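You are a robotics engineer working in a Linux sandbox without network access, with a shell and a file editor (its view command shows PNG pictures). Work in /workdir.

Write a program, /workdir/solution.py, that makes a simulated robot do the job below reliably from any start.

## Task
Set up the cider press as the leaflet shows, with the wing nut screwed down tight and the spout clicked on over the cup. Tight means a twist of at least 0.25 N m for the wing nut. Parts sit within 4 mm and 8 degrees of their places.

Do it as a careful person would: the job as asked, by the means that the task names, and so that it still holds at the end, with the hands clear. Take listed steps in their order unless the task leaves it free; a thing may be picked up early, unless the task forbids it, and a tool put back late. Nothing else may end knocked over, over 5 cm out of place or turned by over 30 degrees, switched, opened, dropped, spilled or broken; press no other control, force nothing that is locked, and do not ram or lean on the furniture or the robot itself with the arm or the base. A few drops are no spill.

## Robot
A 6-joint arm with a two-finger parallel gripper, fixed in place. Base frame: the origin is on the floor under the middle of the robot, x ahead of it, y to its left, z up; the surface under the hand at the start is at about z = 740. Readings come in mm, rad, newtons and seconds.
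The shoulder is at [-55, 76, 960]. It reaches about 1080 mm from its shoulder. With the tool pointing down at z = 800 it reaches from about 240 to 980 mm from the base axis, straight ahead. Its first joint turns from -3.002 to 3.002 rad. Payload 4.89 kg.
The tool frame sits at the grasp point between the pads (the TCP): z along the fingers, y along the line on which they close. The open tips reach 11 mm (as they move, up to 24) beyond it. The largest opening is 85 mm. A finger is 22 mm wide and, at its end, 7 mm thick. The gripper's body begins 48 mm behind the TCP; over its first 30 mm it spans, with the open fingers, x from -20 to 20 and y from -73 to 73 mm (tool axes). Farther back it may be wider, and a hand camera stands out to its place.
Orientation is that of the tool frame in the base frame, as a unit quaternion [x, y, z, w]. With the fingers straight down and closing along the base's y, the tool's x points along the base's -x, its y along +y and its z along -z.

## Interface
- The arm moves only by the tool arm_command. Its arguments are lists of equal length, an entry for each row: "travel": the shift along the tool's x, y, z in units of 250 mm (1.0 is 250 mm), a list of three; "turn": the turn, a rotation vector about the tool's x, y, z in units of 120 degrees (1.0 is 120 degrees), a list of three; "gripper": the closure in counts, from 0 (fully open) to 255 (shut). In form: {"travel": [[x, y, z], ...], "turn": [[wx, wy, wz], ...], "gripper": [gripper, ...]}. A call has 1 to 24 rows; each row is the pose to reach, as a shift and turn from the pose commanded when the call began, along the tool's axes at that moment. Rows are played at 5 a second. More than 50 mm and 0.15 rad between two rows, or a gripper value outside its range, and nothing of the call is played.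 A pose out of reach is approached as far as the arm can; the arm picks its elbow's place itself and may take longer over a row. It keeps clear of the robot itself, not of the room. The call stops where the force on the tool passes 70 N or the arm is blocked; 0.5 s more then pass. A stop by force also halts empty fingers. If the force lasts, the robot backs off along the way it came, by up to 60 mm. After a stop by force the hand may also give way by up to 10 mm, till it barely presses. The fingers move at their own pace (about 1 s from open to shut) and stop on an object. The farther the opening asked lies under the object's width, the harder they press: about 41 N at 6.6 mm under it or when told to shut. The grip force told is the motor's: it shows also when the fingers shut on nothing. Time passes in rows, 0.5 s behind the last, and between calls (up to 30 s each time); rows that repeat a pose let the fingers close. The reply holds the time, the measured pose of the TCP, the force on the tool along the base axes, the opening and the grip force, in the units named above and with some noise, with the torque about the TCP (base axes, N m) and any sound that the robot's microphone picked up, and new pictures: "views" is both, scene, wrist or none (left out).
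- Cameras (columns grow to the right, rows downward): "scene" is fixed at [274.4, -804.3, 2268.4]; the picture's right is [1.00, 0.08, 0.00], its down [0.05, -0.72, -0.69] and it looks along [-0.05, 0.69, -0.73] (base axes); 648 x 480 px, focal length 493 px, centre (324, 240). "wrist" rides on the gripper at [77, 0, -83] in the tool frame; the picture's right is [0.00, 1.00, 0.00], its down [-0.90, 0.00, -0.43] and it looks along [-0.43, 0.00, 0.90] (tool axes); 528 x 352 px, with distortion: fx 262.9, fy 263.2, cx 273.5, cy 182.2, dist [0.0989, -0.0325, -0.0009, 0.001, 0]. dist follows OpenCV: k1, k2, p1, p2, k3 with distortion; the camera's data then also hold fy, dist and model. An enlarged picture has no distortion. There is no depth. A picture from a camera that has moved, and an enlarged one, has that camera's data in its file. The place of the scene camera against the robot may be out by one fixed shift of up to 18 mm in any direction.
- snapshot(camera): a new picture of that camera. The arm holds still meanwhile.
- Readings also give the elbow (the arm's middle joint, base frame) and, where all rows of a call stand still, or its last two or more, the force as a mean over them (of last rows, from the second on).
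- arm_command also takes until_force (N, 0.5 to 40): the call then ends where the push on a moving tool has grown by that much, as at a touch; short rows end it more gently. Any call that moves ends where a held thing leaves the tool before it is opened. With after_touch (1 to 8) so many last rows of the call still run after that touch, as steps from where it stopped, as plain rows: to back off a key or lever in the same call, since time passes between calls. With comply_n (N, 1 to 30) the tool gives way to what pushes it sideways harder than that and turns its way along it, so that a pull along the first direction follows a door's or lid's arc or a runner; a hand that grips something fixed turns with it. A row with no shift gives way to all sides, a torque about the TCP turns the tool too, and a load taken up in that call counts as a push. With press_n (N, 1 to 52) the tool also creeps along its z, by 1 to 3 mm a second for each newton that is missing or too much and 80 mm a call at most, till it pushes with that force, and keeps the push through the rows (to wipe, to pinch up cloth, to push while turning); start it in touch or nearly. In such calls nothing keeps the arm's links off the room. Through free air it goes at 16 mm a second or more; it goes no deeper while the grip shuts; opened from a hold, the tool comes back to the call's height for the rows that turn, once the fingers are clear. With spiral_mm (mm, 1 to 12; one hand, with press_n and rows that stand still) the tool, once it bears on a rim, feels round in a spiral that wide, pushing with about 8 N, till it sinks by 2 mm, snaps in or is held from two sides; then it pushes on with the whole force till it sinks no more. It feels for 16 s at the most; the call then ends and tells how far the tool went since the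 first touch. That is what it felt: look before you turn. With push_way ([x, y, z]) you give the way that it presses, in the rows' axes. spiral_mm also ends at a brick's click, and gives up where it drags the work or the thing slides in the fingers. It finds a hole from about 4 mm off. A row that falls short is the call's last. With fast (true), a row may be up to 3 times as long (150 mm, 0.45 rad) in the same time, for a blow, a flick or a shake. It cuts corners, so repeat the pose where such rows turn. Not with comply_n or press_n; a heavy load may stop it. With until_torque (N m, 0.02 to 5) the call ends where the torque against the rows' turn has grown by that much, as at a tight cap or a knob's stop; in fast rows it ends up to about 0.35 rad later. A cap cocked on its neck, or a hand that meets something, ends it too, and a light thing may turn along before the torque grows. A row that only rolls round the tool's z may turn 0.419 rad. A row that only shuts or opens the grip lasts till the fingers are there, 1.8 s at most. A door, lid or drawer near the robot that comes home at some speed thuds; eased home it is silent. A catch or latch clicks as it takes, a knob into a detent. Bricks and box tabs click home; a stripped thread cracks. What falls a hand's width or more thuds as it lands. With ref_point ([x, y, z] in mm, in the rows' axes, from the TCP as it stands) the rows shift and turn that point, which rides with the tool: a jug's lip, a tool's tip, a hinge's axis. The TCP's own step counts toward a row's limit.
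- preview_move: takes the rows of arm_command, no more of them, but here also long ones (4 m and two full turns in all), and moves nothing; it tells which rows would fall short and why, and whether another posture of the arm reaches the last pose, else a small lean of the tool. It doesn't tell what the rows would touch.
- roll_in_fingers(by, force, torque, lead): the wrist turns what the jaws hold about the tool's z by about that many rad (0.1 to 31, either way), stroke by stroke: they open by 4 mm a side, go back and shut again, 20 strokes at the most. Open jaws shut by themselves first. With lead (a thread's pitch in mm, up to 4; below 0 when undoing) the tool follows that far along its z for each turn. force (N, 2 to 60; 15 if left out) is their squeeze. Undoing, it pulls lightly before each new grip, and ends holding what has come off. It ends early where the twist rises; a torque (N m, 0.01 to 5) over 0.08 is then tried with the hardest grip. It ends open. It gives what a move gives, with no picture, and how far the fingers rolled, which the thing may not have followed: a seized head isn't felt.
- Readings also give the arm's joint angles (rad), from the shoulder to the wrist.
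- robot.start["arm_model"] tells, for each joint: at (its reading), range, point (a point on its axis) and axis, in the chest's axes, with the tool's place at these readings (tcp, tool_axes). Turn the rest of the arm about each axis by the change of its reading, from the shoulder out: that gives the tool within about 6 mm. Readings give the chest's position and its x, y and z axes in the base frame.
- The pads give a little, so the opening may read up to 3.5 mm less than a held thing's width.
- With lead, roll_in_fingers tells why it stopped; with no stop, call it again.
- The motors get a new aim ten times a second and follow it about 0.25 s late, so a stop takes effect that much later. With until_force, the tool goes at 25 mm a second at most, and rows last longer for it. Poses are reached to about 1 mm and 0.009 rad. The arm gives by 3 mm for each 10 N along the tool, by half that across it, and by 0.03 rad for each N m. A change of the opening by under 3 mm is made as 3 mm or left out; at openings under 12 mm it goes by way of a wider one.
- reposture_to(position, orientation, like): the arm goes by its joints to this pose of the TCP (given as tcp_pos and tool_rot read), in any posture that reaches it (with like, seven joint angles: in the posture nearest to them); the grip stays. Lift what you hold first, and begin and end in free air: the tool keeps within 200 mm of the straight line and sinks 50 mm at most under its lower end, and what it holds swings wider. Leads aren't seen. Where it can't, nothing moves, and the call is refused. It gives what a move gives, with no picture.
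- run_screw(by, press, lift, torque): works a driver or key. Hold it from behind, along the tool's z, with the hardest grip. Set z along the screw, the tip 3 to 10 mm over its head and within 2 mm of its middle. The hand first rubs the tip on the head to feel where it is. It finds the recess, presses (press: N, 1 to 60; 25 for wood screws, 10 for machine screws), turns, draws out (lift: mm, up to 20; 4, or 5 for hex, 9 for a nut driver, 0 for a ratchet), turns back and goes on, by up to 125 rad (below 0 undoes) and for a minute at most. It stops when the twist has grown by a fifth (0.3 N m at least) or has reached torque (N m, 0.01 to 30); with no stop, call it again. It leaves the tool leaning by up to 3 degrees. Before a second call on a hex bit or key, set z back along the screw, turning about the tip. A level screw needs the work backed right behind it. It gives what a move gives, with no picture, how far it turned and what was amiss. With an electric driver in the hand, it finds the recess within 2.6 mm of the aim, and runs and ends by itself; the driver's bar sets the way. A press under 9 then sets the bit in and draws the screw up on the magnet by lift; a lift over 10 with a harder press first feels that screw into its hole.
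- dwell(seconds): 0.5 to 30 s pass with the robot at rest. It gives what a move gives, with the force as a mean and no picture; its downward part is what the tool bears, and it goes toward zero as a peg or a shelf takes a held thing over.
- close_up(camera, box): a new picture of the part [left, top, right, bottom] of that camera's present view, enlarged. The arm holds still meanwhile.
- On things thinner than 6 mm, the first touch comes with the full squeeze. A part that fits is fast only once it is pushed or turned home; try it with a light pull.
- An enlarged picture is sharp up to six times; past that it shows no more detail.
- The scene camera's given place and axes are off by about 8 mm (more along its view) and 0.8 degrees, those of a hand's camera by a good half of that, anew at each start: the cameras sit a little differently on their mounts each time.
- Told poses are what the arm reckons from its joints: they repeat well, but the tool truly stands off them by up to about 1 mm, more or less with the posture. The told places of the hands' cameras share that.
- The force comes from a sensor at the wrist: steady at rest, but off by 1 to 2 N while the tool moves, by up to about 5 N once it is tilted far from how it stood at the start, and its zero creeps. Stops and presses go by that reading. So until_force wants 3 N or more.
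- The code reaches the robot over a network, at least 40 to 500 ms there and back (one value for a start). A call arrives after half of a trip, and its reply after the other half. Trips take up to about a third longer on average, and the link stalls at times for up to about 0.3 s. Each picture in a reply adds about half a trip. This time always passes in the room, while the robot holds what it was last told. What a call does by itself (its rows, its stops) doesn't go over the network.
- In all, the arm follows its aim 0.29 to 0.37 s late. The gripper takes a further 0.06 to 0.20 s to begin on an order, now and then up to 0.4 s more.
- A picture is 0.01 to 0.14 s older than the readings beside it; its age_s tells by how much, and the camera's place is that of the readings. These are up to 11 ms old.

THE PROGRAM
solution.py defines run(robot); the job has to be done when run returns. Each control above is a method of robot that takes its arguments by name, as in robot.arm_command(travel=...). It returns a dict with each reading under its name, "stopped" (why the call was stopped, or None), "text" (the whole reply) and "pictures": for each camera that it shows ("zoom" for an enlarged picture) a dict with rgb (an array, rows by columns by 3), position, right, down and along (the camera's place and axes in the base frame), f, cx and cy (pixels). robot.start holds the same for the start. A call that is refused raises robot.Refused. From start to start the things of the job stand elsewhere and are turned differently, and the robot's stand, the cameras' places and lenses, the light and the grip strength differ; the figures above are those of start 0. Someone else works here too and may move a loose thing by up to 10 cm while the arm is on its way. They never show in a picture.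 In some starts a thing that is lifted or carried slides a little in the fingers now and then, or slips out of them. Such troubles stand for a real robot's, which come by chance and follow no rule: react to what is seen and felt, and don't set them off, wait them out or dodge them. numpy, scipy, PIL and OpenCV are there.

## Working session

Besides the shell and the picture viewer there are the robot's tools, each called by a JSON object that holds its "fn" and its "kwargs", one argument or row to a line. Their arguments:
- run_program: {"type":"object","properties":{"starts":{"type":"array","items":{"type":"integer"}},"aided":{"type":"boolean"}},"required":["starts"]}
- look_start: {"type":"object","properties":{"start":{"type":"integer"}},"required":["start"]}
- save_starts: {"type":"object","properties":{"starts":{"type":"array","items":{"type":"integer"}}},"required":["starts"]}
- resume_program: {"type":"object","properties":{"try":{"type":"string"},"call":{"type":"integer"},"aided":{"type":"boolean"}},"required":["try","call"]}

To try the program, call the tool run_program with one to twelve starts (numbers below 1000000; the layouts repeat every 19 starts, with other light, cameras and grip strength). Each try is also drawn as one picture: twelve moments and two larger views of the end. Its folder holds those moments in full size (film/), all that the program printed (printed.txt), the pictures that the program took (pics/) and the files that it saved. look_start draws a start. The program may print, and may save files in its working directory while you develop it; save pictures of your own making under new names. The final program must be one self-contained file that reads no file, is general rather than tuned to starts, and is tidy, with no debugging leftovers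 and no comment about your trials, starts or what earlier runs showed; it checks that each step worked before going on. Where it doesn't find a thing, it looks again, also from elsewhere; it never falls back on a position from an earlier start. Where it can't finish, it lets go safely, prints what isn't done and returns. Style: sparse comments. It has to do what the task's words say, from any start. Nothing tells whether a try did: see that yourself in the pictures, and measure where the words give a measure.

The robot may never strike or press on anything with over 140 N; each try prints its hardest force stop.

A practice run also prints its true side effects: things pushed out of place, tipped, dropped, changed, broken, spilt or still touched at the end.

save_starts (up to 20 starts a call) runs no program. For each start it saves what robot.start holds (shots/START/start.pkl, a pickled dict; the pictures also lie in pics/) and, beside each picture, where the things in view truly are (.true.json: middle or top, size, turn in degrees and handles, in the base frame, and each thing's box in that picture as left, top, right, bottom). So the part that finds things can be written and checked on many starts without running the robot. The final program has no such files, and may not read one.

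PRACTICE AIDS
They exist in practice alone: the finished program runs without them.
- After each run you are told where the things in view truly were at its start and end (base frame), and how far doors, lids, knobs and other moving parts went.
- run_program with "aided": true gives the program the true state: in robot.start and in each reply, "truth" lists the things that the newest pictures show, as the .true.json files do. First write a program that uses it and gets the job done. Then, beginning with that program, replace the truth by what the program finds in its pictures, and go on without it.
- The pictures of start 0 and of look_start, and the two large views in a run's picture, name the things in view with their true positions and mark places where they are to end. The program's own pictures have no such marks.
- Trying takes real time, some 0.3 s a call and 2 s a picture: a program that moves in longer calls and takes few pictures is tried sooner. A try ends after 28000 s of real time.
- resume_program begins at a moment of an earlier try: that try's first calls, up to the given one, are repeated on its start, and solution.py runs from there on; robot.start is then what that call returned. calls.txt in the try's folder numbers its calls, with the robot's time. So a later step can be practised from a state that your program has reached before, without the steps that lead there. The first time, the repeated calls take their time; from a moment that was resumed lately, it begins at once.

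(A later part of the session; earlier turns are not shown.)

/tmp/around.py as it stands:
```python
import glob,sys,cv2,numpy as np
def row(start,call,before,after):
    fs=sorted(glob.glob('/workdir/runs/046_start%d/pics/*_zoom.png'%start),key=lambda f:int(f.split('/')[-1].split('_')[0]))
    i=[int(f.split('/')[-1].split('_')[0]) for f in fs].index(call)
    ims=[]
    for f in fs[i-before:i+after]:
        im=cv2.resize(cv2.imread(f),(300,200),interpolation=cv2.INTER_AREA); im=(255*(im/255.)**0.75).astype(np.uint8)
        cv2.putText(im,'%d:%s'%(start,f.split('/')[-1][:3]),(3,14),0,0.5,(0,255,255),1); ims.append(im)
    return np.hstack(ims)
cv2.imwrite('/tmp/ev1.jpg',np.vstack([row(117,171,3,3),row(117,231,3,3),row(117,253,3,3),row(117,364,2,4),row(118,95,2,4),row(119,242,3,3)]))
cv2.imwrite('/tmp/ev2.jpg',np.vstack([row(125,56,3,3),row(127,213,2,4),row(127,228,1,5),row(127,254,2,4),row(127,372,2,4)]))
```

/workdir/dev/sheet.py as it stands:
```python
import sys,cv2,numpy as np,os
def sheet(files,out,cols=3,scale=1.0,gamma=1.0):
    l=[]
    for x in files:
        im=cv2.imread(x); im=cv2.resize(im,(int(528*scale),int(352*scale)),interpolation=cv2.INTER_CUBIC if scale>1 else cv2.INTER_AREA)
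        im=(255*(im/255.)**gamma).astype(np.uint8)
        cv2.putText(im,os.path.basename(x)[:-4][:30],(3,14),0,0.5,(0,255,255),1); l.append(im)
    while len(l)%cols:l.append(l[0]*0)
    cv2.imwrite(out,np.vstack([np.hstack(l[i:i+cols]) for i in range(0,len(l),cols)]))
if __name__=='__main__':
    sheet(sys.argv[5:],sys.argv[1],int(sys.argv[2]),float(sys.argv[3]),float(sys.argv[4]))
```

```bash
cd /workdir; sed -i 's/046_start/047_start/; /^cv2.imwrite/d; s/(300,200)/(240,160)/' /tmp/around.py; cat >> /tmp/around.py <<'E'
cv2.imwrite('/tmp/ev1.jpg',np.vstack([row(129,30,6,1),row(130,530,3,4),row(131,160,3,4),row(132,157,3,4),row(132,273,3,4),row(132,395,3,4),row(133,187,3,4)]))
cv2.imwrite('/tmp/ev2.jpg',np.vstack([row(133,526,3,4),row(133,578,3,4),row(134,339,3,4),row(136,170,3,4),row(138,59,3,4),row(138,133,3,4),row(138,561,3,4)]))
E
python3 /tmp/around.py
```

```text
(no output)
```

View /tmp/ev1.jpg

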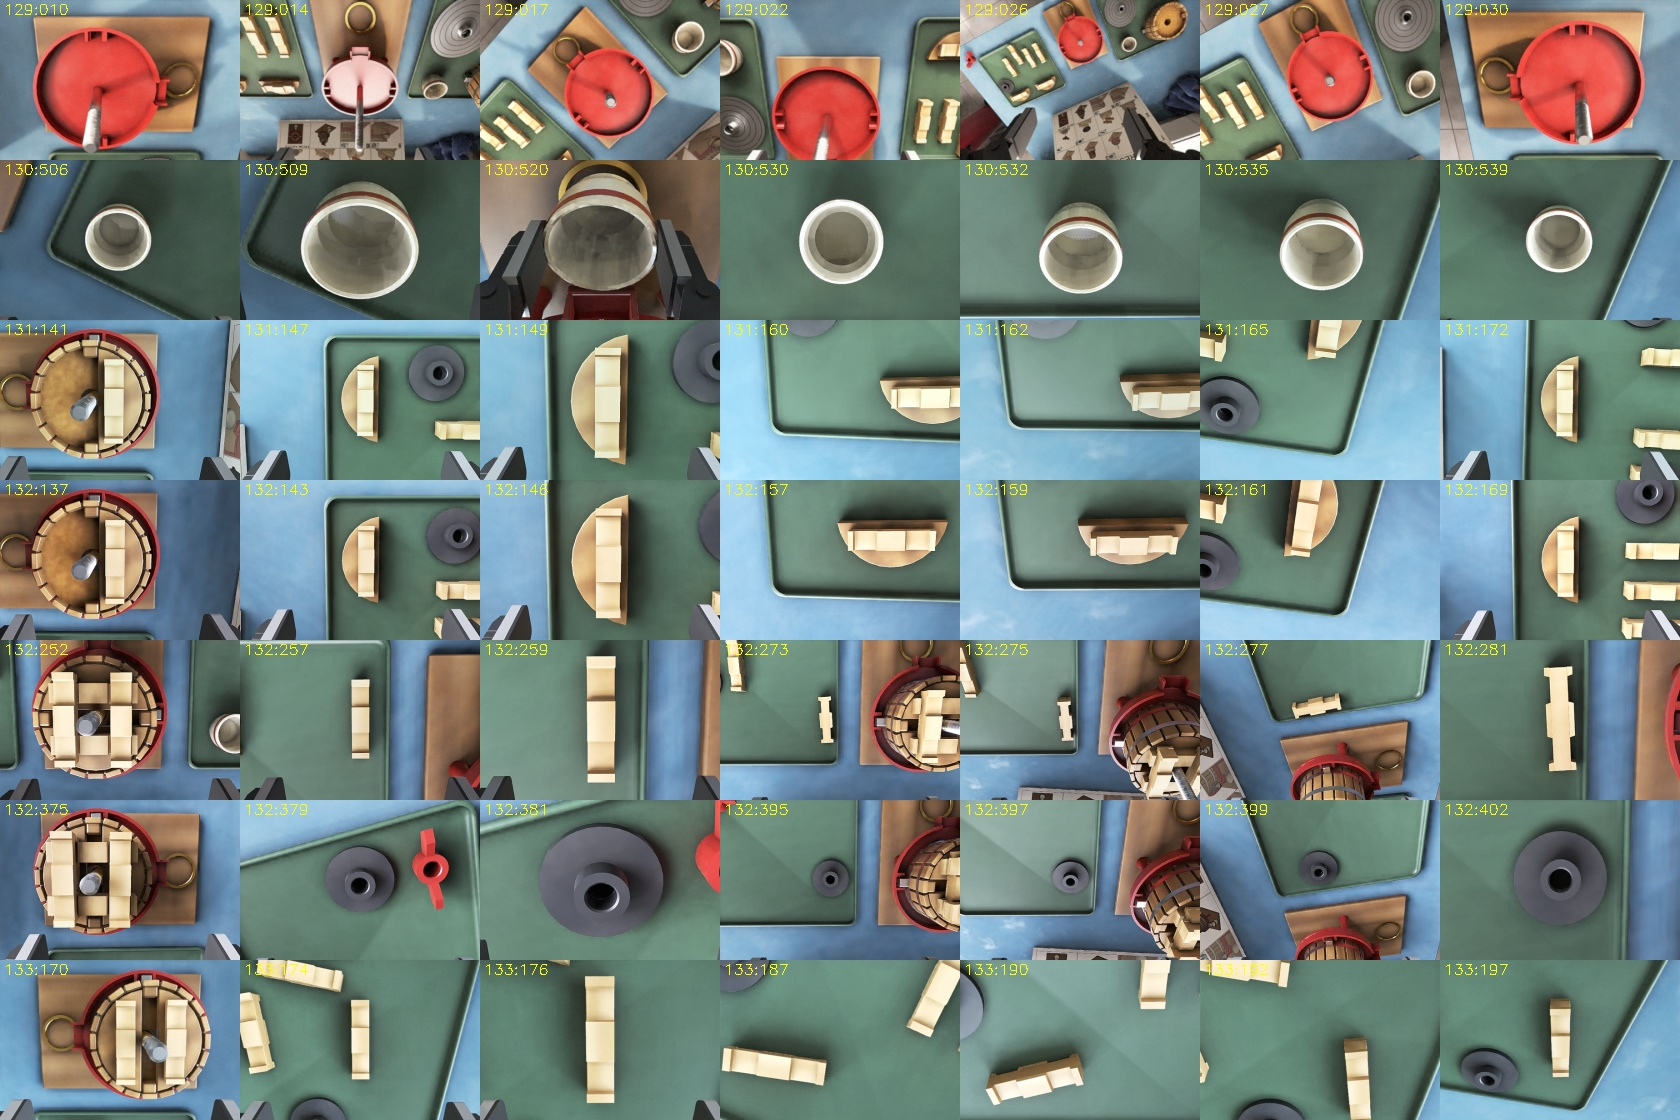

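View /tmp/ev2.jpg

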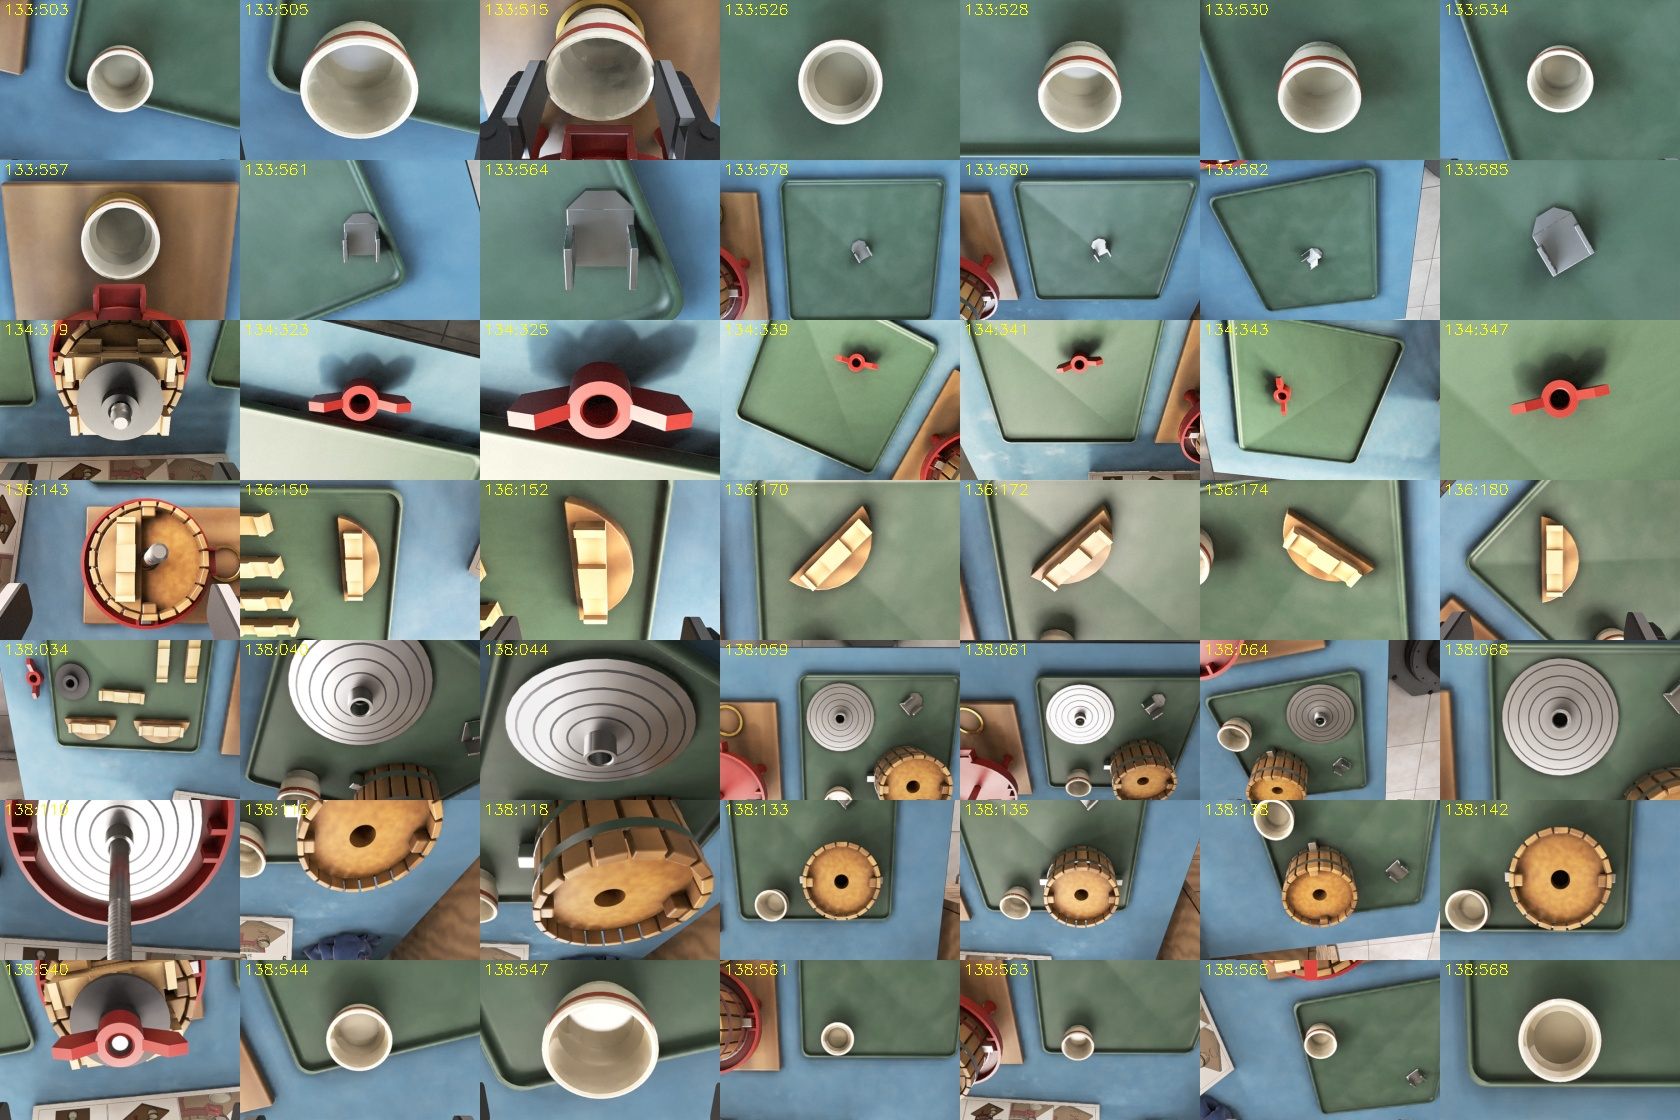

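```bash
cd /workdir; ls runs/047_start130/pics/*zoom.png | tail -18 | xargs -n1 basename | tr '\n' ' '; echo; ls runs/047_start133/pics/*zoom.png | tail -32 | xargs -n1 basename | tr '\n' ' '; echo; grep -h -A12 'plan cup' runs/044*/notes.txt | grep ' held ' | cut -c1-120; grep -h 'refit cup' runs/044*/notes.txt | awk '{print $5}' | tr '\n' ' '; grep -l ASKEW runs/0[34]*/notes.txt | xargs grep -h -B1 ASKEW | cut -c1-130
```

```text
497_zoom.png 502_zoom.png 506_zoom.png 509_zoom.png 520_zoom.png 530_zoom.png 532_zoom.png 535_zoom.png 539_zoom.png 542_zoom.png 552_zoom.png 553_zoom.png 563_zoom.png 568_zoom.png 570_zoom.png 581_zoom.png 582_zoom.png 608_zoom.png 
503_zoom.png 505_zoom.png 515_zoom.png 526_zoom.png 528_zoom.png 530_zoom.png 534_zoom.png 536_zoom.png 547_zoom.png 548_zoom.png 557_zoom.png 561_zoom.png 564_zoom.png 578_zoom.png 580_zoom.png 582_zoom.png 585_zoom.png 587_zoom.png 589_zoom.png 593_zoom.png 596_zoom.png 610_zoom.png 612_zoom.png 614_zoom.png 617_zoom.png 619_zoom.png 621_zoom.png 626_zoom.png 630_zoom.png 640_zoom.png 641_zoom.png 668_zoom.png 
[439 p83] held [0.41 0.06 0.32] [-0.04 -0.   -0.25] [0.77 0.78 0.78]
[658 p128] held [ 0.23 -0.04  0.57] [-0.22  0.25  0.42] [0.79 0.79 0.79]
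[433 p79] held [-0.39  0.18  0.39] [ 0.02 -0.1  -0.32] [0.8 0.8 0.8]
[431 p77] held [ 0.18 -0.12  0.24] [-0.13  0.27 -0.82] [0.77 0.77 0.77]
[441 p81] held [0.38 0.66 0.46] [-0.43  0.11 -0.22] [0.74 0.74 0.75]
[446 p77] held [ 0.23 -0.06  0.25] [-0.17 -0.18 -0.23] [0.83 0.83 0.83]
[473 p89] held [ 0.6  -0.23  0.37] [-0.01  0.35 -0.4 ] [0.79 0.79 0.8 ]
[445 p77] held [0.12 0.45 0.17] [-0.06 -0.22 -0.18] [0.81 0.81 0.8 ]
[454 p84] held [ 0.11  0.24 -6.  ] [-0.   -0.32 -0.52] [0.57 0.81 0.81]
[438 p77] held [-0.11 -0.01  0.17] [-0.08 -0.03  0.27] [0.79 0.79 0.79]
[449 p84] held [0.41 0.56 0.25] [-0.26 -0.11 -0.1 ] [0.81 0.81 0.81]
[439 p79] held [-0.13  0.23  0.09] [-0.19 -0.04  0.11] [0.82 0.82 0.82]
0.76 0.74 0.81 0.77 0.74 0.67 0.19 0.67 0.82 0.76 0.79 0.88 0.79 0.63 0.83 0.72 0.64 0.81 0.71 0.85 0.92 0.86 0.81 0.85 0.83 0.79 0.78 0.88 0.81 0.8 0.7 0.82 0.77 0.79 0.75 0.88 0.79 0.72 0.85 0.76 0.81 0.88 0.77 [459 p90] held [4.4  0.33 8.56] [-0.28  0.45 -0.12] [0.37 0.84 0.83]
[459 p90] ASKEW cup
--
[170 p56] held [ 7.28 -0.74 -4.26] [ 0.96 14.63 -0.42] [0.46 0.65 0.54]
[170 p56] ASKEW cup
```

```bash
cd /workdir; python3 dev/sheet.py /tmp/ev1.jpg 2 1.0 0.8 runs/047_start130/pics/{520,552}_zoom.png runs/047_start133/pics/{515,547}_zoom.png; for f in runs/047_start130/pics/{520,552}_zoom.json runs/047_start133/pics/{515,547}_zoom.json; do cat $f; echo; done
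```

```text
{"position": [463.2, 165.8, 896.0], "right": [-0.7086, 0.7057, 0.0028], "down": [0.6381, 0.6391, 0.4293], "along": [0.3011, 0.306, -0.9032], "f": 532.3, "cx": 288.0, "cy": 45.2, "age_s": 0.032}
{"position": [462.5, 166.1, 896.0], "right": [-0.7052, 0.709, -0.0017], "down": [0.6389, 0.6365, 0.4323], "along": [0.3075, 0.3038, -0.9018], "f": 533.0, "cx": 288.1, "cy": 44.9, "age_s": 0.025}
{"position": [496.0, 198.5, 896.8], "right": [-0.7054, 0.7088, -0.0018], "down": [0.6381, 0.6361, 0.4339], "along": [0.3087, 0.3049, -0.901], "f": 527.7, "cx": 271.6, "cy": 45.9, "age_s": 0.044}
{"position": [495.5, 198.5, 896.6], "right": [-0.7008, 0.7133, 0.0005], "down": [0.6428, 0.6313, 0.4339], "along": [0.3092, 0.3043, -0.901], "f": 528.5, "cx": 271.7, "cy": 45.7, "age_s": 0.03}
```

View /tmp/ev1.jpg

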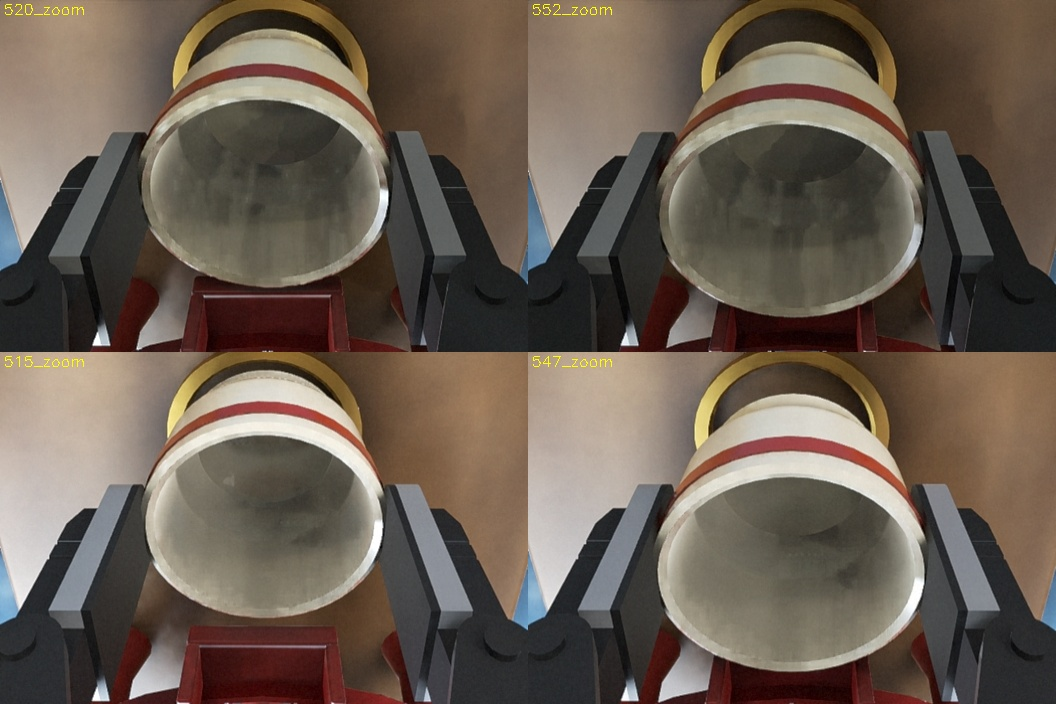

